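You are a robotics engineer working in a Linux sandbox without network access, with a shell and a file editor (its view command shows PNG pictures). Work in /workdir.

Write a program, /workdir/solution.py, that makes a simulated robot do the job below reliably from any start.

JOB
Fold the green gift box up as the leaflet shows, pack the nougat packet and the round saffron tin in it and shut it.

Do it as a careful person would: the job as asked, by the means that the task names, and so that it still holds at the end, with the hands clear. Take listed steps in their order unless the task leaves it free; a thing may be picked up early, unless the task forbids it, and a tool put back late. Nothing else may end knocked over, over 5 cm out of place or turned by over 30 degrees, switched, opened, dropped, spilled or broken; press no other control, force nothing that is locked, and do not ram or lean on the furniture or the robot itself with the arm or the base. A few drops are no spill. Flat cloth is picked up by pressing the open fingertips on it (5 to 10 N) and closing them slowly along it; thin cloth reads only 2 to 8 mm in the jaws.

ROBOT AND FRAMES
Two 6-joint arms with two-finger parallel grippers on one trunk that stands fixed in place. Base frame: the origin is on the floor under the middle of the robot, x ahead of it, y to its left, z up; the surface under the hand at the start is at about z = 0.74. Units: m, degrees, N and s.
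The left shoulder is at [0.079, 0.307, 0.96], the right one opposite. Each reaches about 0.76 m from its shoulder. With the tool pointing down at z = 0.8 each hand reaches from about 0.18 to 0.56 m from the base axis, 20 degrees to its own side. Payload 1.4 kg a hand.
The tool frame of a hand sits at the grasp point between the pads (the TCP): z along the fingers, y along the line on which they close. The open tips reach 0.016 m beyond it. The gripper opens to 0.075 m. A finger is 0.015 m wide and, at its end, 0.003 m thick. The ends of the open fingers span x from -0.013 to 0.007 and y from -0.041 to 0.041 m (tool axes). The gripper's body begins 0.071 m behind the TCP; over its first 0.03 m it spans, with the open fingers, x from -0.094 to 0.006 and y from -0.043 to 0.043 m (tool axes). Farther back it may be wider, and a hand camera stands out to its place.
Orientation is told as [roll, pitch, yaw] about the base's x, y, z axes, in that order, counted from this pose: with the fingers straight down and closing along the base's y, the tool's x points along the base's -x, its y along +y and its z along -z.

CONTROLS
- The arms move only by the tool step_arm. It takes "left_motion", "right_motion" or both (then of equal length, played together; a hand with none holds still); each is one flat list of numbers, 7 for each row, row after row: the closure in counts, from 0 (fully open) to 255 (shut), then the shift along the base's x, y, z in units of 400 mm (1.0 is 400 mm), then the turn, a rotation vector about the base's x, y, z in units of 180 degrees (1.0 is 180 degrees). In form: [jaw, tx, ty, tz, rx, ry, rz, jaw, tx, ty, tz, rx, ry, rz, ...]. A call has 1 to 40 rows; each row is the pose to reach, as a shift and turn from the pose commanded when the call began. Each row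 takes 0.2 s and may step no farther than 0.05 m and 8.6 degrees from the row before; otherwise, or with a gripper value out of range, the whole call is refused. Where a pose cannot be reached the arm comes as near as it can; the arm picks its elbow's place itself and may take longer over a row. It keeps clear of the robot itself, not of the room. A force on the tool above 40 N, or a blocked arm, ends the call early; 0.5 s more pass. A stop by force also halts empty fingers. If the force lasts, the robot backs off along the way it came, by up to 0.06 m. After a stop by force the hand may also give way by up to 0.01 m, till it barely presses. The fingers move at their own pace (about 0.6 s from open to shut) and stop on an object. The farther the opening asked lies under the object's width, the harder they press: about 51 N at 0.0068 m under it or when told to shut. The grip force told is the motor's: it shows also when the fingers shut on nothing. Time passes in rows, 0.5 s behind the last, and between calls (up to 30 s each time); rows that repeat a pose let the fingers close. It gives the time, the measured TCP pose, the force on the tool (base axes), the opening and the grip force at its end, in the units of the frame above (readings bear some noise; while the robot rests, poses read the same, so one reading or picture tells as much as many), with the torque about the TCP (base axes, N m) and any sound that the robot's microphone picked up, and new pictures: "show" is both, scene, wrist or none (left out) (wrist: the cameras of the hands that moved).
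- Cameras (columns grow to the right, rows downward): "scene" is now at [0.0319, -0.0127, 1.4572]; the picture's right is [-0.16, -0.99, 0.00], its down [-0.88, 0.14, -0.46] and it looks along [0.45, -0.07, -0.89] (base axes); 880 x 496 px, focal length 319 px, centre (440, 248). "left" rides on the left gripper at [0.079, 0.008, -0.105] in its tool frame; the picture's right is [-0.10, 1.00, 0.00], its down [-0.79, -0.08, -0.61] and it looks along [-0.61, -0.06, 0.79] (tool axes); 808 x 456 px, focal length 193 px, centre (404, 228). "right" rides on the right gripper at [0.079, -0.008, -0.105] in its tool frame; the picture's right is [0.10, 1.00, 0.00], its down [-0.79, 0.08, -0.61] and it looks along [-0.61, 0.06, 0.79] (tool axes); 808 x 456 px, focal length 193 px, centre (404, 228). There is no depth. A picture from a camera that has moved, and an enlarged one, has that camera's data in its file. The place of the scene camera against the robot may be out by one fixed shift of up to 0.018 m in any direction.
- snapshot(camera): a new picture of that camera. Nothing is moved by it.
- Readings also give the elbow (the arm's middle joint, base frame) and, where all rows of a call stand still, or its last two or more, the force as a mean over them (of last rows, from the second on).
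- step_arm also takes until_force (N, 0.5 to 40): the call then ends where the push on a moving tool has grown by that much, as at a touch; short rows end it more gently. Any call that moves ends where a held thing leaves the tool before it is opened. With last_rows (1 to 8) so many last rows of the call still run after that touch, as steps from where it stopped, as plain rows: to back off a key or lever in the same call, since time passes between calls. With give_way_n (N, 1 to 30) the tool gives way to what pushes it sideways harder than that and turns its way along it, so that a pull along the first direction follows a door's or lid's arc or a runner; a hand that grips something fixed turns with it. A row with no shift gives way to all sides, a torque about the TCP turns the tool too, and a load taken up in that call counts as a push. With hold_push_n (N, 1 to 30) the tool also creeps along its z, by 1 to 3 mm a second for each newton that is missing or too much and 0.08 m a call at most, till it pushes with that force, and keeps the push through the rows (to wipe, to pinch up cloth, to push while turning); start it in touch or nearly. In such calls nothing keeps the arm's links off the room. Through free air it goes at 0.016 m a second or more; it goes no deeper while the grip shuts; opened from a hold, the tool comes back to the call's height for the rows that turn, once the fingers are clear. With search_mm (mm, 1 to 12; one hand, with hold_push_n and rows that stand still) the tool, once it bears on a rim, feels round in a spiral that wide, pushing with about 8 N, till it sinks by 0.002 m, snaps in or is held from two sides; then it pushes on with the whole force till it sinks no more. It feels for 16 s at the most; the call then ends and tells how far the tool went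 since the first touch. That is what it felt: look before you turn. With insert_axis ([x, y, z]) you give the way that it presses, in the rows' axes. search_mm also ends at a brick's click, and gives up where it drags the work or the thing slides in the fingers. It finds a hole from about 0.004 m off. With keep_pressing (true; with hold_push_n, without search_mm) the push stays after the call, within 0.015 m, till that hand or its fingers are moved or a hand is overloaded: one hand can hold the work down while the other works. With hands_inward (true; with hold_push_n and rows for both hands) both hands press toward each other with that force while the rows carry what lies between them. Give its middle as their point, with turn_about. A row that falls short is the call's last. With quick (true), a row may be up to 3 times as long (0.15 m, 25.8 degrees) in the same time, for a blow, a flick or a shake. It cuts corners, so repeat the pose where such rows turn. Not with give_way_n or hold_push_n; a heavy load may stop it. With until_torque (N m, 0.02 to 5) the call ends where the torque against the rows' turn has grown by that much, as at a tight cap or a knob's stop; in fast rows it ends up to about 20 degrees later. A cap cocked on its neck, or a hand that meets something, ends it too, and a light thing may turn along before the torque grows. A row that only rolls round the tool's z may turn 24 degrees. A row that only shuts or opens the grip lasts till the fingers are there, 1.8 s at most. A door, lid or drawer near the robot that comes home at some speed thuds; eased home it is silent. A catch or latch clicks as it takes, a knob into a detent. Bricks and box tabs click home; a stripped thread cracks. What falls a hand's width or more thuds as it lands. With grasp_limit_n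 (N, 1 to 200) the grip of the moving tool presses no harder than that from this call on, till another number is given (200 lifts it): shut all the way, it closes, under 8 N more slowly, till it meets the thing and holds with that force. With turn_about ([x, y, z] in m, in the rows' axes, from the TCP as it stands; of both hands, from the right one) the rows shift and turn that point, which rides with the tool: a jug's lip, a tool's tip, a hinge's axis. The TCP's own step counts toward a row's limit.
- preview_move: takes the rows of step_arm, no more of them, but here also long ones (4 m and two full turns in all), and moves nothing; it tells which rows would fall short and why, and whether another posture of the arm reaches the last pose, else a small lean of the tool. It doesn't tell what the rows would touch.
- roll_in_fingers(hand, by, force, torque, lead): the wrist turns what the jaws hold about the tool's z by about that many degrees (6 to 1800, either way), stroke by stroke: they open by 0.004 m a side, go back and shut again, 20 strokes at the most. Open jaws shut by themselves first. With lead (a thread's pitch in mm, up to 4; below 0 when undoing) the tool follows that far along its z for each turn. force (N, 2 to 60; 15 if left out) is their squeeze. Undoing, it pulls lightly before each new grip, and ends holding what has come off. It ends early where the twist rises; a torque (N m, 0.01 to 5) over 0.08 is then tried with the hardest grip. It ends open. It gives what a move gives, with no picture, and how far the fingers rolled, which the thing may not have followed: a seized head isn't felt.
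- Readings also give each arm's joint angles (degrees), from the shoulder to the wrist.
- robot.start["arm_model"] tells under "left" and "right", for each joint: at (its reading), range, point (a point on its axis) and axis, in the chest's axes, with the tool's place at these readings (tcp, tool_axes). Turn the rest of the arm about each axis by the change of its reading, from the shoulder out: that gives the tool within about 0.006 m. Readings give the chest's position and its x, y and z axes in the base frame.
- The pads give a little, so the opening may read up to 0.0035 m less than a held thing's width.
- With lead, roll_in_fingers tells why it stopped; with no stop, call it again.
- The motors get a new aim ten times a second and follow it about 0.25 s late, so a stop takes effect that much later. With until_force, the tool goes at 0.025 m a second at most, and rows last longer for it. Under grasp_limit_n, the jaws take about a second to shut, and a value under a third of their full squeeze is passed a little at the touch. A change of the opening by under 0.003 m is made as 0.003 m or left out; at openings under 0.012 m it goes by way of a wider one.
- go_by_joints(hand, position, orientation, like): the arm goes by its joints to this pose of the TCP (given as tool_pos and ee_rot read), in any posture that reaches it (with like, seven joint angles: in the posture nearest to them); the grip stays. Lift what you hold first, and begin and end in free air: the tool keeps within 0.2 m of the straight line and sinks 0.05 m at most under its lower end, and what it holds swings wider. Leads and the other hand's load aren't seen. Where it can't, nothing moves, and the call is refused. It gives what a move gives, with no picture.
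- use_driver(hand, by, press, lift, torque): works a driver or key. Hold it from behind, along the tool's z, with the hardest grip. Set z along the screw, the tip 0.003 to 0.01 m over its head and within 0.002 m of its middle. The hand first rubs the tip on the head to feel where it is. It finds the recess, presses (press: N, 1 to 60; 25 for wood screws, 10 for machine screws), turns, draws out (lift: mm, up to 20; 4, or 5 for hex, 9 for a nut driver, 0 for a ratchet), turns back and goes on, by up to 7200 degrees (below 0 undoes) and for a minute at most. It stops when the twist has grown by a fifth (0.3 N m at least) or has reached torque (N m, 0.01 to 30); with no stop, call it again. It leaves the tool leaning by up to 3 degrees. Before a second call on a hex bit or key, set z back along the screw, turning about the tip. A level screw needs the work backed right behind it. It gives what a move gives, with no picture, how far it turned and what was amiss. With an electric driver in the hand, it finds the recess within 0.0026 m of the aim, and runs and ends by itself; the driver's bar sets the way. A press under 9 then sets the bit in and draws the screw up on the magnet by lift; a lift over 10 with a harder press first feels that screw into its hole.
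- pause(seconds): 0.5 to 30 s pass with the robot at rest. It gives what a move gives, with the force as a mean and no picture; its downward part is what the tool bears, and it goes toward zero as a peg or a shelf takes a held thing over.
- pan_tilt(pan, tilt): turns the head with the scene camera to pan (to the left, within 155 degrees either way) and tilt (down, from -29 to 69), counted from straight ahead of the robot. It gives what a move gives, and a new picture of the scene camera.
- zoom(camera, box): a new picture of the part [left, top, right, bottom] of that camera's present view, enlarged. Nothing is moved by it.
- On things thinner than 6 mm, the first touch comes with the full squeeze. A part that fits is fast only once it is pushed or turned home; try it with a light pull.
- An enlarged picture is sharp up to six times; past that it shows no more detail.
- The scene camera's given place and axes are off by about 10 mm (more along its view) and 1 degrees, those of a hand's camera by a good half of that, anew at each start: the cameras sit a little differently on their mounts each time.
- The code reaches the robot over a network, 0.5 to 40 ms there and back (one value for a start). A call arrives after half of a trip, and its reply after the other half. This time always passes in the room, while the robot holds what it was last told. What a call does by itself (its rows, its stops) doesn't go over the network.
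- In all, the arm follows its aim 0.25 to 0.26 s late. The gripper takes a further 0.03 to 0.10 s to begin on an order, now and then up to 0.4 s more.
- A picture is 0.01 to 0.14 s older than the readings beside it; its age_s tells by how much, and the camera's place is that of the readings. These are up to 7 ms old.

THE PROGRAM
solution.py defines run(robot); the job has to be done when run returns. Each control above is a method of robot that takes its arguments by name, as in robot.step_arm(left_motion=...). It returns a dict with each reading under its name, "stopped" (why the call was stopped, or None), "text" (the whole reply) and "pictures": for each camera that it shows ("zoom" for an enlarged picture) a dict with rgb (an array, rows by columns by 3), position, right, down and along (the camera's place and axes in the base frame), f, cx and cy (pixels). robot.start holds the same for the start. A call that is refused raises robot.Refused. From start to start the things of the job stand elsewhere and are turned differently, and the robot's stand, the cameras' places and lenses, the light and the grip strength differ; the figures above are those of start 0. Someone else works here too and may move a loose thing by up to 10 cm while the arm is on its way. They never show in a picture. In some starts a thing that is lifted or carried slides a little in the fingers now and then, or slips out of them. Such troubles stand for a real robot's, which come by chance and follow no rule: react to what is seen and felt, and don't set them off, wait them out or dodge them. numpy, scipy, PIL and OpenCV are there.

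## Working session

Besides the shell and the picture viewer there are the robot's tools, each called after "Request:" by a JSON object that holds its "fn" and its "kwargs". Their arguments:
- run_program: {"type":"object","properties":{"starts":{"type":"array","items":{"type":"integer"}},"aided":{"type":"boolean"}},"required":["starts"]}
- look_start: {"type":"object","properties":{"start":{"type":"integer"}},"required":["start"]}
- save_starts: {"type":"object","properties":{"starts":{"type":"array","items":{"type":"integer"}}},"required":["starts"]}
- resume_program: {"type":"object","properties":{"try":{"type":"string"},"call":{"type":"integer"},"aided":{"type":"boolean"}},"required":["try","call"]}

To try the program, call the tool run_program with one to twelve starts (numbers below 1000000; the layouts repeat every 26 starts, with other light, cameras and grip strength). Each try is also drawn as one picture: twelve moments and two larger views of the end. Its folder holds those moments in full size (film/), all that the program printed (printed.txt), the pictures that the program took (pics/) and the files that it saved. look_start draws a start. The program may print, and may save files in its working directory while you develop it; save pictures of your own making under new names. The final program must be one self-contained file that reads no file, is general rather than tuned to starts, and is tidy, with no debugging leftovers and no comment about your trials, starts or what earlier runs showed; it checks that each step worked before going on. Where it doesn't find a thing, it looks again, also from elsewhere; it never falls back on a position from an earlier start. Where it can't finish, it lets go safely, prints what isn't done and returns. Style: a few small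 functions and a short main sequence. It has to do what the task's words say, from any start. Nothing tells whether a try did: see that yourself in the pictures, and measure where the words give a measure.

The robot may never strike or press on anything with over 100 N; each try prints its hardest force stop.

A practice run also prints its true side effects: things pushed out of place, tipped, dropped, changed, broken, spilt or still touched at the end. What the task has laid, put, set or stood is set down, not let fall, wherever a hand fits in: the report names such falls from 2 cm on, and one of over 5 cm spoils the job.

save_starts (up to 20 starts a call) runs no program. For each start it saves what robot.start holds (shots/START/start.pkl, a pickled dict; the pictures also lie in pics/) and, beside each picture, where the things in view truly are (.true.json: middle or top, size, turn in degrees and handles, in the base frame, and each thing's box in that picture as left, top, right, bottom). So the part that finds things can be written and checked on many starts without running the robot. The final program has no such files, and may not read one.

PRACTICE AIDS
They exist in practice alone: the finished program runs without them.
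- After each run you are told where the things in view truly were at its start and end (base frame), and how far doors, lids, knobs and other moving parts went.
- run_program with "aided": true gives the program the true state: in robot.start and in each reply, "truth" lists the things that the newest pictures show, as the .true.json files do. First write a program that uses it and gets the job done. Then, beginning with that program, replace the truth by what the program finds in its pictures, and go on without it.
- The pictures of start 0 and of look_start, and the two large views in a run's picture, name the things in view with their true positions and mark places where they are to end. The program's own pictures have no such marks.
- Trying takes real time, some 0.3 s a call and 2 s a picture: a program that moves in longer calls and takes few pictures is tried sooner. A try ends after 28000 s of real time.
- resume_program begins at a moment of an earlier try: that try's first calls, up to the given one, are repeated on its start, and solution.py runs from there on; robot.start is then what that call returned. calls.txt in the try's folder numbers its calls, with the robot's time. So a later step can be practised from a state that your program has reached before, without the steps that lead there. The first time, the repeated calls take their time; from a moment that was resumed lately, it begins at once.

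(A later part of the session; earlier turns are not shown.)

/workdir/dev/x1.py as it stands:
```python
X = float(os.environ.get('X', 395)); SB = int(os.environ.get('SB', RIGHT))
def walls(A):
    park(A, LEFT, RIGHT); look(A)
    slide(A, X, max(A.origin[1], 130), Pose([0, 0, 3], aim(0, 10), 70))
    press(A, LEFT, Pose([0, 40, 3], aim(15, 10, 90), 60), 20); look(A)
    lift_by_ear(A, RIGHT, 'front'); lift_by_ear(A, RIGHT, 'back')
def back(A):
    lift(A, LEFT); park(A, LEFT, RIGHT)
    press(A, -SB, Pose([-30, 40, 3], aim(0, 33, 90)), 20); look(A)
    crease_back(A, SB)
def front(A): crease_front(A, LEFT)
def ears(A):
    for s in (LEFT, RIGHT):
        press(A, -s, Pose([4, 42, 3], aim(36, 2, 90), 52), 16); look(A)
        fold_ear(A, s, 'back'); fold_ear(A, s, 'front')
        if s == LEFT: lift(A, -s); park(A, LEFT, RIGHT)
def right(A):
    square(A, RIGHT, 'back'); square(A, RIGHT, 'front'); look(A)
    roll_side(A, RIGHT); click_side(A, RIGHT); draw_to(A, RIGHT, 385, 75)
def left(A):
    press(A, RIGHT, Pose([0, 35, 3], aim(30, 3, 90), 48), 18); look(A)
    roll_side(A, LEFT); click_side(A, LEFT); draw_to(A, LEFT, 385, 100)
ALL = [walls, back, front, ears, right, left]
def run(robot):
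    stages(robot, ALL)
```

```bash
cd /workdir; ls; ls src dev; wc -l src/* dev/*.py; cat b.sh; cat src/a_arm.py
```

```text
__pycache__
b.sh
dev
pics
runs
shots
solution.py
src
start0
v.sh
dev:
cal.py
cal2.py
col.py
col2.py
crop.py
dry.py
e1.py
e2.py
e3.py
e4.py
e5.py
e6.py
fr.py
g.py
h.py
kin.py
lay.py
lib0.py
lib1.py
lib2.py
m.py
s1.py
s1_old.py
s1_v2.py
s2.py
s3.py
vis0.py
x1.py
x1_click.py
x1_front.py
x1_left.py

src:
a_arm.py
b_card.py
e_fold.py
   282 src/a_arm.py
    52 src/b_card.py
   274 src/e_fold.py
    18 dev/cal.py
    29 dev/cal2.py
    81 dev/col.py
    27 dev/col2.py
     8 dev/crop.py
    41 dev/dry.py
     9 dev/e1.py
    23 dev/e2.py
    23 dev/e3.py
    18 dev/e4.py
    24 dev/e5.py
    21 dev/e6.py
    15 dev/fr.py
    15 dev/g.py
    64 dev/h.py
    41 dev/kin.py
    15 dev/lay.py
    28 dev/lib0.py
    88 dev/lib1.py
   150 dev/lib2.py
    12 dev/m.py
   133 dev/s1.py
    83 dev/s1_old.py
   123 dev/s1_v2.py
    65 dev/s2.py
    91 dev/s3.py
    51 dev/vis0.py
    25 dev/x1.py
    49 dev/x1_click.py
    48 dev/x1_front.py
    44 dev/x1_left.py
  2070 total
#!/bin/bash
cd /workdir; cat src/a_arm.py src/b_card.py dev/h.py src/e_fold.py dev/x1.py > solution.py; python3 -m py_compile solution.py
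import contextlib
import re

import cv2
import numpy as np
from scipy.ndimage import map_coordinates
from scipy.optimize import least_squares

# Lengths are in mm. The box frame has its origin under the middle of the box's floor, x toward
# the lid, y to the left and z up. Hand poses are written for the left hand and mirrored for the right.
LEFT, RIGHT = 1, -1
NAME = {LEFT: 'left', RIGHT: 'right'}
TABLE = 740.0
STIFFNESS = np.array([80, 80, 80, 10, 10, 10]) * 1000.0
EASY_POSTURE = np.radians([0, 30, 80, 30, 90, 0])
# Spheres (x, y, z, radius) that wrap the hand, in tool axes.
HAND_SPHERES = np.array([[0, 30, 0, 15], [0, -30, 0, 15], [-75, 28, -72, 25], [-75, -28, -72, 25], [-20, 28, -72, 25],
                         [-20, -28, -72, 25], [-44, 0, -135, 42], [30, 0, -130, 25], [95, 0, -115, 36]])


class Failed(Exception):
    """A step did not work."""


def turn(vector):
    return cv2.Rodrigues(np.asarray(vector, float))[0]


def turn_vector(matrix):
    return cv2.Rodrigues(matrix)[0].ravel()


def rx(deg): return turn([np.radians(deg), 0, 0])
def ry(deg): return turn([0, np.radians(deg), 0])
def rz(deg): return turn([0, 0, np.radians(deg)])
def sin(deg): return np.sin(np.radians(deg))
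def cos(deg): return np.cos(np.radians(deg))


def aim(lean=0, pitch=0, yaw=0):
    """Tool axes: the hand leans outward and toward the robot; at yaw 90 the jaws close along x."""
    return rx(-lean) @ ry(-pitch) @ rz(-yaw) @ np.diag([-1.0, 1, -1])


class Pose:
    """A fingertip's place, the tool's axes, the opening, which tip (1, -1, 0 for midway) and the force to exert."""

    def __init__(self, p, axes, gap=0, tip=0, force=(0, 0, 0), grip=False):
        self.p, self.axes, self.gap, self.tip = np.array(p, float), axes, gap, tip
        self.force, self.grip = np.array(force, float), grip

    def but(self, by=0, **changes):
        return Pose(**{**vars(self), 'p': self.p + by, **changes})

    def slack(self):
        return self.but(force=(0, 0, 0))

    def back(self, distance):
        return self.slack().but(by=-distance * self.axes[:, 2])

    def turned(self, matrix, about):
        return self.but(p=about + matrix @ (self.p - about), axes=matrix @ self.axes)

    def toward(self, other, t):
        def mix(a, b): return a + t * (b - a)
        axes = turn(t * turn_vector(other.axes @ self.axes.T)) @ self.axes
        return Pose(mix(self.p, other.p), axes, mix(self.gap, other.gap), mix(self.tip, other.tip),
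                    mix(self.force, other.force), other.grip)

    def rows_to(self, other, step):
        angle = np.degrees(np.linalg.norm(turn_vector(other.axes @ self.axes.T)))
        return max(np.linalg.norm(other.p - self.p) / step, angle / min(6, step / 2 + 1),
                   np.linalg.norm(other.force - self.force) / 2.5, abs(other.gap - self.gap) / 15)

    def offset(self):
        return np.array([1.5, self.tip * (self.gap / 2 + 1), 16])

    def jaw(self):
        return 255 if self.grip else int(round(255 * (1 - np.clip(self.gap, 0, 75) / 75)))


class Arm:
    """Kinematics of one arm, and the joint angles that it was last sent to."""

    def __init__(self, start, side):
        model, used = start['arm_model'][NAME[side]], [0, 1, 3, 4, 5, 6]
        chest = np.array(start['chest position'])
        self.side, self.name = side, NAME[side]
        self.at, self.limits = np.radians(model['at'])[used], np.radians(model['range'])[used]
        self.points = (np.array(model['point'])[used] + chest) * 1000
        self.axes = np.array([a / np.linalg.norm(a) for a in np.array(model['axis'])[used]])
        self.tcp, self.tool = (np.array(model['tcp']) + chest) * 1000, turn(turn_vector(np.array(model['tool_axes']).T))
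        self.error = np.zeros(6)
        self.sent, self.wanted, self.lead, self.pose = self.read(start), self.read(start), np.zeros(6), None
        self.target = np.r_[self.sent, 0]

    def read(self, reply):
        return np.radians(np.delete(reply[self.name + '_joint angles'], 2))

    def forward(self, q):
        """TCP, tool axes, Jacobian and a point on each joint's axis."""
        rot, shift, axes, points = np.eye(3), np.zeros(3), [], []
        for axis, point, angle in zip(self.axes, self.points, q - self.at):
            axes.append(rot @ axis)
            points.append(rot @ point + shift)
            rot = rot @ turn(axis * angle)
            shift = points[-1] - rot @ point
        tcp, axes, points = rot @ self.tcp + shift, np.array(axes), np.array(points)
        return tcp, rot @ self.tool, np.vstack([np.cross(axes, tcp - points).T, axes.T]), points

    def inverse(self, tcp, axes, q):
        """Joint readings that truly put the tool there, or None."""
        weight = np.array([1, 1, 1, 200, 200, 200])
        for q in (q, EASY_POSTURE):
            for _ in range(40):
                p, rot, jac, _ = self.forward(q + self.error)
                miss, jac = np.r_[tcp - p, turn_vector(axes @ rot.T)] * weight, jac * weight[:, None]
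                if np.linalg.norm(miss) < 0.05:
                    return q
                step = np.linalg.solve(jac.T @ jac + 30 * np.eye(6), jac.T @ miss)
                q = np.clip(q + step * min(1, 0.4 / np.abs(step).max()), *self.limits.T)
        return None

    def lag(self, q):
        """How far each joint trails its command; the shoulder's friction grows with the arm's reach."""
        joints = self.forward(q)[3]
        elbow, wrist = (joints[[2, 4]] - joints[1])[:, :2] @ (joints[4] - joints[1])[:2] / np.linalg.norm((joints[4] - joints[1])[:2])
        return np.radians([0.3, 0.35 + abs(0.00105 * elbow + 0.00175 * wrist), 0.75, 0.8, 0.88, 0.75])

    def rows_to(self, q):
        (p0, r0), (p1, r1) = self.forward(self.sent)[:2], self.forward(q)[:2]
        return int(max(np.linalg.norm(p1 - p0) / 45, np.linalg.norm(turn_vector(r1 @ r0.T)) / np.radians(7.8))) + 1

    def spheres(self, q):
        tcp, rot, _, j = self.forward(q)
        links = [j[4], j[3], (2 * j[3] + j[2]) / 3, (j[3] + 2 * j[2]) / 3, j[2]]
        return np.vstack([tcp + HAND_SPHERES[:, :3] @ rot.T, links]), np.r_[HAND_SPHERES[:, 3], 50, 59, 50, 50, 60]


class Rig:
    """Moves both arms through poses given in the box frame, allowing for their soft, sticky joints."""

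    def __init__(self, robot):
        self.robot, self.reply = robot, robot.start
        self.arms = {side: Arm(robot.start, side) for side in NAME}
        self.origin, self.yaw = np.array([0, 0, TABLE]), 0.0

    def frame(self, side):
        return rz(self.yaw) @ np.diag([1.0, side, 1])

    def tool(self, side, pose):
        frame = self.frame(side)
        return self.origin + frame @ (pose.p - pose.axes @ pose.offset()), frame @ pose.axes @ np.diag([1.0, side, 1])

    def pose_of(self, side, q, like):
        tcp, rot = self.arms[side].forward(q + self.arms[side].error)[:2]
        axes = self.frame(side).T @ rot @ np.diag([1.0, side, 1])
        return like.but(p=self.frame(side).T @ (tcp - self.origin) + axes @ like.offset(), axes=axes)

    def tip(self, side):
        """Where the fingertip is by the readings."""
        arm = self.arms[side]
        return self.pose_of(side, arm.read(self.reply), arm.pose).p

    def at(self, side):
        return self.arms[side].pose

    def set_box(self, origin, yaw):
        self.origin, self.yaw = np.array(origin, float), yaw
        for side, arm in self.arms.items():
            arm.pose = arm.pose and self.pose_of(side, arm.wanted, arm.pose)

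    def solve(self, side, pose, q):
        q = self.arms[side].inverse(*self.tool(side, pose), q)
        if q is None:
            raise Failed('the %s hand cannot reach %s' % (NAME[side], pose.p.round()))
        return q

    def plan(self, paths, step, swing):
        """Joint angles and poses, row by row, for hands that keep in step; with swing, the first pose is reached by the joints."""
        rows = {side: [(self.arms[side].wanted, self.at(side))] for side in paths}
        for index, goals in enumerate(zip(*paths.values())):
            legs = [(side, goal, *rows[side][-1]) for side, goal in zip(paths, goals)]
            if swing and index == 0:
                changes = [self.solve(side, goal, q) - q for side, goal, q, _ in legs]
                count = int(np.degrees(np.abs(changes).max()) / 4) + 1
                for (side, goal, q, _), change in zip(legs, changes):
                    rows[side] += [(q + change * (i + 1) / count, goal) for i in range(count)]
                continue
            count = int(max(last.rows_to(goal, step) for _, goal, _, last in legs)) + 1
            for side, goal, q, last in legs:
                for i in range(count):
                    between = last.toward(goal, (i + 1) / count)
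                    q = self.solve(side, between, q)
                    rows[side].append((q, between))
        return {side: plan[1:] for side, plan in rows.items()}

    def targets(self, side, rows):
        """Joint targets that lead the wanted ones by the friction's lag and by the force to exert."""
        arm, out = self.arms[side], []
        for q, pose in rows:
            arm.lead = np.clip(arm.lead + (q - arm.wanted) / np.radians(0.15), -1, 1)
            arm.wanted, arm.pose = q, pose
            push = arm.forward(q + arm.error)[2][:3].T @ self.frame(side) @ pose.force / STIFFNESS
            target = np.clip(q + arm.lag(q) * arm.lead + push, arm.limits[:, 0] + 0.005, arm.limits[:, 1] - 0.005)
            arm.target = np.r_[target, pose.jaw()]
            out.append(arm.target)
        return out

    def send(self, targets, options):
        """One call with the first of the targets (rows of {side: joints and jaw}); gives those that remain."""
        starts = {side: self.arms[side].forward(self.arms[side].sent)[:2] for side in targets[0]}
        motions, done = {side: [] for side in starts}, [0]
        while done[-1] < len(targets) and len(done) <= 40:
            row = targets[done[-1]]
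            parts = max(self.arms[side].rows_to(target[:6]) for side, target in row.items())
            for side, target in row.items():
                arm, (p0, r0) = self.arms[side], starts[side]
                arm.sent = arm.sent + (target[:6] - arm.sent) / parts
                p, r = arm.forward(arm.sent)[:2]
                motions[side] += [target[6], *((p - p0) / 400), *(turn_vector(r @ r0.T) / np.pi)]
            done.append(done[-1] + (parts == 1))
        self.reply = self.robot.step_arm(**{NAME[s] + '_motion': [float(v) for v in m] for s, m in motions.items()}, **options)
        stopped = self.reply['stopped'] or ''.join(line for line in self.reply['text'].split('\n') if 'out of reach' in line)
        if 'left the tool' in stopped:
            for arm in self.arms.values():
                arm.sent = arm.read(self.reply)
            still = {side: arm.target for side, arm in self.arms.items()}
            return [{**still, **row} for row in targets[done[int(re.search(r'row (\d+)', stopped).group(1)) - 1]:]]
        if stopped:
            for side in NAME:
                self.restart(side)
            raise Failed('a move ended early: ' + stopped)
        return targets[done[-1]:]

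    def move(self, paths, step=12, swing=False, hold=1, **options):
        """Run one hand or both ({side: pose or poses}) along straight lines, step mm a row."""
        plans = self.plan({side: p if isinstance(p, list) else [p] for side, p in paths.items()}, step, swing)
        targets = [dict(zip(plans, row)) for row in zip(*[self.targets(side, plan) for side, plan in plans.items()])]
        targets += targets[-1:] * hold
        while targets:
            targets = self.send(targets, options)

    def restart(self, side):
        """Command the arm to where it is, so that later moves count from a known pose."""
        arm, now = self.arms[side], self.reply
        arm.sent, arm.wanted, arm.lead = arm.read(now), arm.read(now), np.zeros(6)
        arm.pose = self.pose_of(side, arm.wanted, arm.pose.slack())
        arm.target = np.r_[arm.sent, arm.pose.jaw()]
        with contextlib.suppress(self.robot.Refused):
            self.reply = self.robot.go_by_joints(hand=arm.name, position=now[arm.name + '_tool_pos'],
                                                 orientation=now[arm.name + '_ee_rot'], like=now[arm.name + '_joint angles'])

    def width(self, side):
        return self.reply[NAME[side] + '_grip_width'] * 1000

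    def room(self, paths):
        """Least slack (mm or degrees) along the paths: to joint limits, the trunk and the other arm."""
        slack, spheres = [], {s: [a.spheres(a.wanted)] for s, a in self.arms.items()}
        for side, poses in paths.items():
            arm, q, spheres[side] = self.arms[side], EASY_POSTURE, []
            for pose in poses:
                q = arm.inverse(*self.tool(side, pose), q)
                if q is None:
                    return -99
                slack.append(3 * np.degrees(np.abs(arm.limits - q[:, None]).min()))
                centres, radii = arm.spheres(q)
                spheres[side].append((centres, radii))
                slack.append((np.linalg.norm(np.maximum(centres[:, [0, 2]] - [160, 875], 0), axis=1) - radii).min())
        slack += [(np.linalg.norm(a[:, None] - b, axis=2) - ra[:, None] - rb).min()
                  for a, ra in spheres[LEFT] for b, rb in spheres[RIGHT]]
        return min(slack)

    def choose(self, paths_for, choices, enough=20):
        """The first of the choices whose paths leave enough room, else the roomiest."""
        rooms = []
        for choice in choices:
            rooms.append(self.room(paths_for(choice)))
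            if rooms[-1] >= enough:
                break
        return choices[int(np.argmax(rooms))]
```

```bash
cd /workdir; cat src/b_card.py; cat dev/h.py; cat src/e_fold.py; cat dev/x1.py
```

```text
# The left half of the flat blank. Each panel: parent, a point on its crease, the turn that folds it, outline.
PANELS = {
    'floor': (None, None, None, [(-56.5, 0), (-56.5, 93), (56.5, 93), (56.5, 0)]),
    'front': ('floor', (-56.5, 0), ry, [(-105.5, 0), (-106.5, 4.5), (-110, 9), (-116, 11), (-116, 91.5), (-56.5, 91.5), (-56.5, 0)]),
    'back': ('floor', (56.5, 0), lambda a: ry(-a), [(56.5, 0), (56.5, 91.5), (116, 91.5), (116, 0)]),
    'lid': ('back', (116, 0), lambda a: ry(-a), [(116, 0), (116, 83.5), (226.5, 83.5), (226.5, 0)]),
    'tuck': ('lid', (226.5, 0), lambda a: ry(-a), [(226.5, 0), (226.5, 78), (259, 78), (267, 76.4), (274, 71.5), (279, 64.5), (280.5, 56.5), (280.5, 0)]),
    'front ear': ('front', (0, 90), rx, [(-114.5, 90), (-112, 118), (-99, 144), (-62, 144), (-58.8, 141), (-58.8, 90)]),
    'back ear': ('back', (0, 90), rx, [(58.8, 90), (58.8, 141), (62, 144), (99, 144), (112, 118), (114.5, 90)]),
    'outer': ('floor', (0, 93), rx, [(-58, 93), (-58.3, 152), (58.3, 152), (58, 93)]),
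    'top': ('outer', (0, 152), rx, [(-58.3, 152), (-54.5, 159), (54.5, 159), (58.3, 152)]),
    'inner': ('top', (0, 159), rx, [(-54.3, 159), (-51, 218.5), (51, 218.5), (54.3, 159)]),
    'wing': ('lid', (0, 82), rx, [(119, 82), (121.8, 93.6), (128.7, 105), (138.7, 115.3), (151.5, 124.7), (166, 133.1), (203.3, 133.1), (220.3, 82)]),
}


def placed(panel, angles):
    """The turn and shift that take a panel from the flat blank to its place, with its creases at these angles."""
    parent, crease, fold, _ = PANELS[panel]
    if parent is None:
        return np.eye(3), np.zeros(3)
    (rot, shift), own, crease = placed(parent, angles), fold(angles.get(panel, 0)), np.array([*crease, 1.5])
    return rot @ own, shift + rot @ (crease - own @ crease)


def on(panel, angles, x, y, z=1.5):
    rot, shift = placed(panel, angles)
    return shift + rot @ [x, y, z]


def finger_points():
    """Points on the edges of the shut fingers, in tool axes from between their tips."""
    d = np.arange(0, 69, 1.5)
    wide = np.interp(d, [0, 10, 30, 45, 55, 68], [-5.5, -14.5, -36.5, -51.5, -65.5, -95])
    thick = np.interp(d, [0, 25, 68], [2, 7, 28])
    return np.vstack([np.c_[5.5 + t * (wide - 5.5), sign * (thick + t * (2.5 - thick)), -d]
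                      for t in np.linspace(0, 1, 9) for sign in (1, -1)])


FINGER = finger_points()


def behind(panel, angles, x, y, axes, face=-1):
    """Shut fingers with their tips at (x, y) of a panel, just touching its outer (-1) or inner (1) face."""
    rot, shift = placed(panel, angles)
    points = FINGER @ axes.T @ rot + [x, y, 0]
    outline = np.float32(PANELS[panel][3])
    over = [cv2.pointPolygonTest(outline, (float(p[0]), abs(float(p[1]))), False) >= 0 for p in points]
    depth = 1.5 + (-face * points[over, 2]).max()
    return Pose(shift + rot @ [x, y, 1.5 + face * depth], axes)


# ---- development harness
import pickle, os
np.set_printoptions(precision=1, suppress=True, linewidth=200)
OFF0 = {LEFT: np.radians([-0.89, -0.25, 1.09, -1.1, -1.9, 0.1]), RIGHT: np.radians([0.34, 0.62, -0.27, 0.86, 2.76, 0.69])}
class Count:
    def __init__(s, r): s.r = r; s.n = 0; s.start = r.start; s.Refused = getattr(r, 'Refused', KeyError)
    def __getattr__(s, k):
        def f(**a):
            s.n += 1; r = getattr(s.r, k)(**a)
            ex = [l for l in r['text'].split('\n') if not l.startswith(('clock', 'left_', 'right_', 'chest', 'head', 'left joints', 'right joints'))]
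            if ex and k in ('step_arm', 'pause'): print('  !%d' % s.n, str(ex)[:200])
            return r
        return f
TRUE = {}; LAST = {}; DEC = 0
def I(v): return '(' + ','.join('%d' % round(x) for x in v) + ')'
def T(A, cam='scene', sync=False, tag='', show=()):
    if cam == 'scene':
        c = A.cam0; q = (A.origin / 1000 + [0.02, 0, 0.04] - c['position']) @ np.array([c['right'], c['down'], c['along']]).T
        u = np.array([c['cx'], c['cy']]) + c['f'] * q[:2] / q[2]
        r = A.robot.zoom(camera='scene', box=[int(u[0] - 120), int(u[1] - 67), int(u[0] + 120), int(u[1] + 67)])
    else: r = A.robot.snapshot(camera=NAME[cam])
    o = []
    for t in r.get('truth') or []:
        TRUE[t['name']] = t
        if t['name'] == 'green gift box':
            d = np.array(t['centre']) * 1000 - A.origin - [0, 0, 1]; dy = t['yaw'] + 90 - A.yaw
            if np.abs(d).max() > 1.2 or dy or t['tilt']: o.append('box %s %.0f tilt %s' % (I(d), dy, t['tilt']))
            if sync: A.set_box([t['centre'][0] * 1000, t['centre'][1] * 1000, 740], t['yaw'] + 90)
        elif 'now' in t and abs(t['now'] - LAST.get(t['name'], 0)) > 1.2: LAST[t['name']] = t['now']; o.append(''.join(x[0] for x in t['name'].split()[3:]).upper() + '=%.*f' % (DEC, t['now']))
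    o += ['%s@%s' % (n, (rz(-A.yaw) @ (np.array(t['centre']) * 1000 - A.origin)).round(0)) for t in r.get('truth') or [] for n in show if t['name'] == 'green gift box ' + n]
    print('T%d' % A.robot.n, tag, ' '.join(sorted(o)), '|', *['%s%s w%.0f' % (NAME[s][0], I(A.tip(s) - A.at(s).p), A.width(s)) for s in NAME if A.at(s) and abs(A.at(s).p[1]) < 245])
def pack(o):
    if type(o).__name__ in ('Arm', 'Pose', 'Eye', 'Card'): return ('@', type(o).__name__, pack(vars(o)))
    if isinstance(o, dict): return {k: pack(v) for k, v in o.items()}
    return o
def unpack(o):
    if isinstance(o, tuple) and len(o) == 3 and isinstance(o[0], str) and o[0] == '@':
        x = object.__new__(globals()[o[1]]); vars(x).update(unpack(o[2])); return x
    if isinstance(o, dict): return {k: unpack(v) for k, v in o.items()}
    return o
def stages(robot, todo, resume=None):
    fake = type(robot).__name__ == 'Fake'
    if resume:
        d = unpack(pickle.load(open('/workdir/runs/%s/%s.pkl' % resume, 'rb')))
        A = object.__new__(Rig); A.robot = Count(robot); A.reply = robot.start; A.robot.n = d.pop('n'); vars(A).update(d)
        for a in A.arms.values():
            if not hasattr(a, 'target'): a.target = np.r_[a.sent, a.pose.jaw()]
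        if fake and robot.BOX[0] != 345: A.origin = np.array(robot.BOX)
    else:
        A = Rig(Count(robot)); A.cam0 = {k: v for k, v in robot.start['pictures']['scene'].items() if k != 'rgb'}
        for s in NAME: A.arms[s].error = OFF0[s]
        A.origin = np.array(robot.BOX if fake else [345, 50, 740.])
    for f in todo:
        try: f(A)
        except Failed as e:
            import traceback
            if fake: print('FAIL', e, [(f.name, f.lineno) for f in traceback.extract_tb(e.__traceback__)][1:-3], file=__import__('sys').stderr); park(A, LEFT, RIGHT); continue
            pass; print('FAILED', e, [(f.name, f.lineno) for f in traceback.extract_tb(e.__traceback__)][1:-1]); return
        pickle.dump(pack({**{k: v for k, v in vars(A).items() if k not in ('robot', 'reply')}, 'n': A.robot.n}), open(f.__name__ + '.pkl', 'wb')); print('==', f.__name__, 'ends at call', A.robot.n)
CARD = {LEFT: {}, RIGHT: {}}
def card(s=0, **k):
    for side in ([s] if s else NAME): CARD[side].update({n.replace('_', ' '): v for n, v in k.items()})
def look(A): T(A, sync=True)

PARK = Pose([-30, 260, 190], aim(20, 10, 20))
END = {'front': -1, 'back': 1}
# The way of a flat panel's edge as it is pried up: y, z and the panel's slope.
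EAR_ARC = [(90 + 54 * cos(a), 54 * sin(a), a) for a in (0, 18, 28, 38, 48)]
FLAP_ARC = [(218.5, 0, 0), (215.5, 20, 5), (208, 36, 14), (199, 48, 22), (189, 57, 28)]
# By an ear's angle: how high it is pushed, and the hand's lean, pitch and yaw.
EAR_AIM = {'front': [(-60, 36, 0, 12, 90), (-30, 36, 10, 20, 90), (0, 36, 30, 20, 90), (35, 30, 40, 22, 70), (70, 25, 45, 20, 60),
                     (100, 23, 45, 15, 65), (115, 23, 40, 10, 65), (130, 23, 35, 0, 65), (142, 23, 25, 0, 65), (155, 23, 25, -10, 85)],
           'back': [(0, 18, 50, 8, 0), (35, 20, 50, 15, 0), (70, 22, 42, 28, 25), (100, 22, 40, 30, 35), (120, 22, 40, 28, 55),
                    (155, 22, 38, 28, 60)]}
# Rolling a side wall: the outer wall's angle, that of the two creases above it, the hand's lean and its force in y and z.
ROLL = [(36, 12, 60, 0, 0), (50, 11, 60, -0.8, 0.5), (65, 16, 60, -1.3, 0.3), (80, 22, 55, -2, 0), (90, 30, 45, -2.5, -1),
        (90, 38, 36, -2.5, -2), (90, 45, 28, -2.5, -2.5), (90, 53, 20, -2, -3), (90, 62, 12, -1.5, -3.5), (90, 72, 5, -1, -3),
        (90, 82, 0, 0, -2)]


def keyed(x, table):
    table = np.array(table, float)
    return [np.interp(x, table[:, 0], column) for column in table.T[1:]]


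def park(rig, *sides):
    rig.move({s: PARK.but(gap=rig.at(s).gap if rig.at(s) else 0) for s in sides}, swing=True)


def press(rig, side, pose, force):
    rig.move({side: [pose.but(by=[0, 0, 45]), pose.but(by=[0, 0, 12]), pose.but(by=[0, 0, -2]), pose.but(force=[0, 0, -force])]}, swing=True)


def lift(rig, side, by=70):
    rig.move({side: [rig.at(side).slack(), rig.at(side).slack().but(by=[0, 0, by])]}, hold=0)


def pinch(rig, side, force):
    rig.move({side: rig.at(side).but(grip=True, gap=3)}, hold=5, grasp_limit_n=force)
    if rig.width(side) < 1:
        raise Failed('the %s hand closed on nothing' % NAME[side])


def let_go(rig, side, gap, back):
    rig.move({side: rig.at(side).slack().but(grip=False, gap=gap)}, hold=3)
    rig.move({side: rig.at(side).back(back)}, hold=0)


def slide(rig, x, y, pose):
    """Draw the box over the table with two fingertips on its floor."""
    goal = np.array([x, y, TABLE])
    for _ in range(4):
        way = rz(-rig.yaw) @ (goal - rig.origin)
        if np.linalg.norm(way) < 9 and abs(rig.yaw) < 4:
            break
        press(rig, LEFT, pose, 5)
        start = rig.at(LEFT).but(force=4 * way / np.linalg.norm(way) + [0, 0, -5])
        rig.move({LEFT: [start, start.turned(rz(-1.2 * rig.yaw), np.zeros(3)).but(by=way * (1.2 + 3 / np.linalg.norm(way)))]}, step=10)
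        lift(rig, LEFT)
        rig.set_box(goal, 0)
        look(rig)


def pry(rig, side, x, arc, axes, push, gap):
    """Lift a flat panel's edge by a finger's friction till its crease keeps a bend, then get under it."""
    y = arc[0][0]
    edge = Pose([x, y + 1, 5 * abs(axes[2, 0])], axes, 70, 1)
    beside = edge.but(by=[0, 9, 0])
    above = [beside.but(by=[0, 0, 30]), beside.but(by=[0, 0, 8])]
    rising = [edge.but(by=[0, at - y, z], force=rx(slope) @ [0, -push, 0]) for at, z, slope in arc]
    rig.move({side: above}, swing=True, hold=0)
    for down in (2.5, 4, 3, 5):
        rig.move({side: [beside.but(by=[0, 0, -3]), beside.but(force=[0, 0, -down]), edge.but(force=[0, -2.5, -down]),
                         edge.but(force=[0, -push, -down])]}, step=4)
        rig.move({side: rising[:2]}, step=6)
        T(rig, side, tag='up')  #D
        if rig.tip(side)[1] > rising[1].p[1] - 15:
            break
        rig.move({side: above}, hold=0)
    else:
        raise Failed('the finger keeps slipping off the edge')
    low = Pose([x, y + 14, 3], aim(44, 10), gap, 1)
    rig.move({side: rising[2:]}, step=6)
    T(rig, side, tag='top')  #D
    rig.move({side: [rising[-1].slack(), low.but(by=[0, 4, 30], axes=axes, gap=70), low.but(by=[0, 4, 14], gap=70),
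                     low.but(by=[0, 4, 8]), low]}, hold=0)
    look(rig)
    rig.move({side: rig.at(side).but(p=[x, y - 15, 3])}, step=6, hold=0)


def ear_grip(wall, angle, ear=42):
    angles = {wall: angle, wall + ' ear': ear}
    return Pose(on(wall + ' ear', angles, END[wall] * 87, 123), placed(wall, angles)[0] @ aim(90 - ear), 3, grip=True)


def lift_by_ear(rig, side, wall):
    """Break a wall's crease by lifting one of its ears."""
    pry(rig, side, END[wall] * 82, EAR_ARC, aim(7, 8), 8, 40)
    rig.move({side: [rig.at(side).but(p=[END[wall] * 86, 124, 20]), ear_grip(wall, 0).but(gap=14, grip=False)]}, step=6)
    pinch(rig, side, 30)
    T(rig, side)  #D
    rig.move({side: [ear_grip(wall, a) for a in range(6, 49, 6)]})
    T(rig, side)  #D
    rig.move({side: [ear_grip(wall, a) for a in range(42, 20, -6)]})
    let_go(rig, side, 30, 50)
    card(side, **{wall + '_ear': 21}); card(**{wall: 20})  #D
    look(rig)


def wing_grip(angle, lid=0):
    wing = np.interp(angle + lid, [0, 21, 50, 70, 90, 110, 130, 170], [35, 25, 18, 8, 0, -8, -15, -22])
    angles = {'back': angle, 'lid': lid, 'wing': wing}
    return Pose(on('wing', angles, 184, 112), placed('lid', angles)[0] @ aim(90 - wing, -3), 3, grip=True)


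def back_push(angle, force):
    along = ry(-np.interp(angle, [130, 160], [155, 172]))
    return Pose(on('back', {'back': angle}, 106, 25, -0.5), aim(15, -20, 90), force=along @ [0, 0, force])


def crease_back(rig, side):
    """One hand swings the lid and the back wall over by a wing; the other presses the crease so that the wall stands."""
    take = wing_grip(21).but(grip=False, gap=60)
    rig.move({side: [take.back(50), take]}, swing=True)
    pinch(rig, side, 200)
    rig.move({side: [wing_grip(a, (a - 20) / 5).but(force=ry(-a) @ [0, 0, a / 60]) for a in range(25, 101, 5)]})
    card(back=100, lid=16); T(rig, side)  #D
    holder = rig.at(-side).slack()
    rig.move({-side: [holder.but(by=by) for by in ([0, 0, 0], [0, 0, 12], [-10, 20, 30], [-10, 130, 40])]
              + [Pose([-30, 220, 70], aim(12, 20, 90)), Pose([50, 200, 80], aim(15, -10, 90))]}, hold=0)
    rig.move({side: [wing_grip(a, 14).but(force=[0, 0, -3.5]) for a in range(107, 133, 5)]}, hold=0)
    card(back=130)  #D
    rig.move({-side: back_push(125, 0).but(by=[0, 0, 35])})
    T(rig, side)  #D
    steps = [(130, 0, 132, 14, -3), (138, 5, 138, 8, -2), (145, 10, 144, 0, 0), (150, 16, 148, -15, 0), (152, 20, 150, -35, 0),
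             (154, 20, 150, -58, 0), (156, 20, 153, -25, 0)]
    rig.move({-side: [back_push(a, f) for a, f, *_ in steps],
              side: [wing_grip(a, lid).but(force=[0, 0, f]) for *_, a, lid, f in steps]}, step=6)
    card(back=155, lid=-20, back_ear=-60); T(rig, side)  #D
    let_go(rig, side, 60, 25)
    rig.move({side: Pose([10, 190, 120], aim(65), 60)}, swing=True, hold=0)
    rig.move({-side: back_push(160, 24)}, hold=15)
    card(back=95, lid=-18, back_ear=-42); T(rig, side)  #D
    easing = [back_push(a, f) for a, f in ((150, 12), (140, 6), (125, 3), (110, 0), (95, 0))]
    rig.move({-side: easing + [Pose([108, 30, 66], aim(20, -6, 90))]}, step=6, hold=0)
    rig.move({-side: Pose([110, 200, 80], aim(15, 0, 90))}, hold=0)
    park(rig, LEFT, RIGHT)
    look(rig)


def front_edge(angle):
    """A finger hooked on the front wall's raised edge."""
    deep, lean, pitch, push, raising = keyed(angle, [(15, 9, 28, 20, 4, 1), (30, 10, 30, 24, 4.5, 2), (50, 13, 34, 26, 3.5, 2)])
    axes = aim(lean, pitch, 90)
    return Pose(on('front', {'front': angle}, -116, 30, -1) + deep * axes[:, 2], axes, force=[push, 0, raising])


def front_push(angle, share=1):
    pitch = np.interp(angle, [50, 90, 125, 170], [28, 8, -4, 0])
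    force = np.interp(angle, [50, 90, 115, 135, 147, 160], [3, 3.5, 7, 11, 16, 22]) * share
    spot = behind('front', {'front': angle}, -103, 30, aim(38, pitch, 90))
    return spot.but(force=ry(angle + np.interp(angle, [120, 150], [0, 10])) @ [0, 0, force])


def crease_front(rig, side):
    press(rig, -side, Pose([26, 68, 3], aim(35, 3, 90)), 20)
    look(rig)
    start = front_edge(15).slack().but(by=[-12, 0, 0])
    rig.move({side: [start.but(by=[-5, 15, 50]), start]}, swing=True)
    rig.move({side: [front_edge(a) for a in (15, 30, 42)]}, step=6)
    T(rig, side)  #D
    rig.move({side: [front_push(a) for a in range(55, 106, 10)]}, step=7)
    card(front=100); T(rig, side)  #D
    rig.move({side: [front_push(a) for a in range(115, 136, 10)]}, step=7)
    card(front=135); T(rig, side)  #D
    rig.move({side: [front_push(a) for a in (141, 147, 153, 160)]}, step=7, hold=10)
    card(front=95, front_ear=-42); T(rig, side)  #D
    easing = [front_push(a, max(0, a - 95) / 120) for a in range(150, 84, -13)]
    rig.move({side: easing + [easing[-1].but(by=[-12, 0, 0])]}, step=6)
    rig.move({side: rig.at(side).back(70)}, hold=0)
    lift(rig, -side)
    park(rig, LEFT, RIGHT)
    look(rig)


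def ear_push(wall, ear, force):
    angles = {wall: 92 + np.interp(ear, [0, 40, 90, 150], [0, 4, 0, -8]), wall + ' ear': ear}
    height, *slant = keyed(ear, EAR_AIM[wall])
    spot = behind(wall + ' ear', angles, END[wall] * (56.5 + height), 129, aim(*slant))
    return spot.but(force=placed(wall + ' ear', angles)[0] @ [0, 0, force])


def fold_ear(rig, side, wall):
    """Sweep an ear far in, so that it springs back to about square."""
    if wall == 'back':
        path = [Pose([108, 112, 15], aim(50, 3)), Pose([85, 122, 16], aim(50, 5))]
    else:
        path = [ear_push(wall, e, max(0, 0.4 + e / 100)) for e in range(-60, 0, 15)]
    path += [ear_push(wall, e, 0.4 + e / 100) for e in range(0, 151, 15)]
    rig.move({side: Pose([0, 220, 100], aim(45, 10, 20))}, swing=True, hold=0)
    rig.move({side: [path[0].back(65), path[0]]}, swing=True)
    card(side, **{wall + '_ear': 80})  #D
    rig.move({side: path[1:]}, step=8, hold=2)
    T(rig, side)  #D
    rig.move({side: [ear_push(wall, e, max(0, e - 90) / 60) for e in (135, 120, 100, 80, 65)]}, step=10, hold=0)
    rig.move({side: rig.at(side).back(70)}, hold=0)
    look(rig)


def ear_top(wall, angle):
    pitch = {'front': 8, 'back': 32}[wall] + END[wall] * (angle - 85)
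    return Pose(on(wall + ' ear', {wall: angle, wall + ' ear': 88}, END[wall] * 84, 122), aim(0, pitch), 3, grip=True)


def square(rig, side, wall):
    """Set a wall upright by its folded ear."""
    take = ear_top(wall, 76).but(grip=False, gap=34, by=[0, 3, 0])
    rig.move({side: [take.back(55), take]}, swing=True)
    pinch(rig, side, 10)
    rig.move({side: [ear_top(wall, 85), ear_top(wall, 92), ear_top(wall, 97).but(force=[-END[wall] * 2, 0, -2])]}, step=4, hold=3)
    T(rig, side)  #D
    rig.move({side: ear_top(wall, 90)}, hold=0)
    let_go(rig, side, 30, 55)


def under_outer(angle, force):
    return Pose(on('outer', {'outer': angle}, -3, 145, -2), aim(54, 14), force=rx(angle) @ [0, 0, force])


def over_inner(outer, curl, lean, push, down):
    tip = on('inner', {'outer': outer, 'top': curl, 'inner': curl}, -6, 197, -1)
    gap = (96.5 - tip[1]) / cos(lean) if outer == 90 else np.interp(outer, [40, 80], [0, 44])
    return Pose(tip, aim(lean, np.interp(lean, [30, 60], [28, 16])), gap, -1, [0, push, down])


def roll_side(rig, side):
    """Stand a side wall up and roll it over the ears, ending with both its layers in the jaws."""
    pry(rig, side, 0, FLAP_ARC, aim(15, 15), 7, 0)
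    card(side, outer=16, top=5)  #D
    rig.move({side: [Pose([-3, 192, 24], aim(50, 12)), Pose([-3, 165, 17], aim(52, 14)), under_outer(16, 0)]}, step=7)
    rig.move({side: [under_outer(a, f) for a, f in ((25, 2), (35, 3), (50, 3), (65, 2), (80, 2), (90, 2))]}, step=5)
    T(rig, side)  #D
    rig.move({side: [under_outer(a, 0) for a in (70, 50, 38)] + [over_inner(*ROLL[0])]}, step=8)
    card(side, outer=90, top=79, inner=101)  #D
    rig.move({side: [over_inner(*step) for step in ROLL[1:6]]}, step=7)
    T(rig, side)  #D
    rig.move({side: [over_inner(*step) for step in ROLL[6:]]}, step=7)
    T(rig, side)  #D
    seated = Pose([-6, 85.5, 14], aim(-4, 26), 17, -1, [0, 6, 0])
    rig.move({side: [Pose([-6, 74, 17], aim(0, 26), 24, -1, [0, 1, -1]), Pose([-6, 80, 14], aim(-3, 26), 21, -1, [0, 4, 0]), seated]},
             step=4, hold=2)
    rig.move({side: seated.but(gap=10, force=[0, 2, -2], grip=True)}, hold=6, grasp_limit_n=22)
    T(rig, side)  #D


def click_side(rig, side):
    """Tip the gripped wall till its tabs click into the floor."""
    rig.move({side: rig.at(side).but(force=[0, 0, -10])})
    rig.move({-side: [rig.at(-side).slack(), rig.at(-side).back(95)]}, hold=0)
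    park(rig, -side)
    for lean in (-10, -17, -24):
        rig.move({side: rig.at(side).but(axes=aim(lean, 26), gap=10 - 0.4 * lean, force=[0, 0, -14])}, step=4, hold=2)
        if 'click' in rig.reply['text']:
            break
    else:
        raise Failed('the tabs of the %s wall did not click' % NAME[side])
    rig.move({side: rig.at(side).but(axes=aim(0, 26), gap=10, force=[0, 0, -2])}, step=4, hold=0)


def draw_to(rig, side, x, y):
    """Draw the box to a new place by the gripped side wall and leave it there."""
    held = rig.at(side)
    rig.set_box([x, y, TABLE], 0)
    rig.move({side: held}, hold=2)
    let_go(rig, side, 35, 70)
    park(rig, side)
    look(rig)
X = float(os.environ.get('X', 395)); SB = int(os.environ.get('SB', RIGHT))
def walls(A):
    park(A, LEFT, RIGHT); look(A)
    slide(A, X, max(A.origin[1], 130), Pose([0, 0, 3], aim(0, 10), 70))
    press(A, LEFT, Pose([0, 40, 3], aim(15, 10, 90), 60), 20); look(A)
    lift_by_ear(A, RIGHT, 'front'); lift_by_ear(A, RIGHT, 'back')
def back(A):
    lift(A, LEFT); park(A, LEFT, RIGHT)
    press(A, -SB, Pose([-30, 40, 3], aim(0, 33, 90)), 20); look(A)
    crease_back(A, SB)
def front(A): crease_front(A, LEFT)
def ears(A):
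    for s in (LEFT, RIGHT):
        press(A, -s, Pose([4, 42, 3], aim(36, 2, 90), 52), 16); look(A)
        fold_ear(A, s, 'back'); fold_ear(A, s, 'front')
        if s == LEFT: lift(A, -s); park(A, LEFT, RIGHT)
def right(A):
    square(A, RIGHT, 'back'); square(A, RIGHT, 'front'); look(A)
    roll_side(A, RIGHT); click_side(A, RIGHT); draw_to(A, RIGHT, 385, 75)
def left(A):
    press(A, RIGHT, Pose([0, 35, 3], aim(30, 3, 90), 48), 18); look(A)
    roll_side(A, LEFT); click_side(A, LEFT); draw_to(A, LEFT, 385, 100)
ALL = [walls, back, front, ears, right, left]
def run(robot):
    stages(robot, ALL)
```

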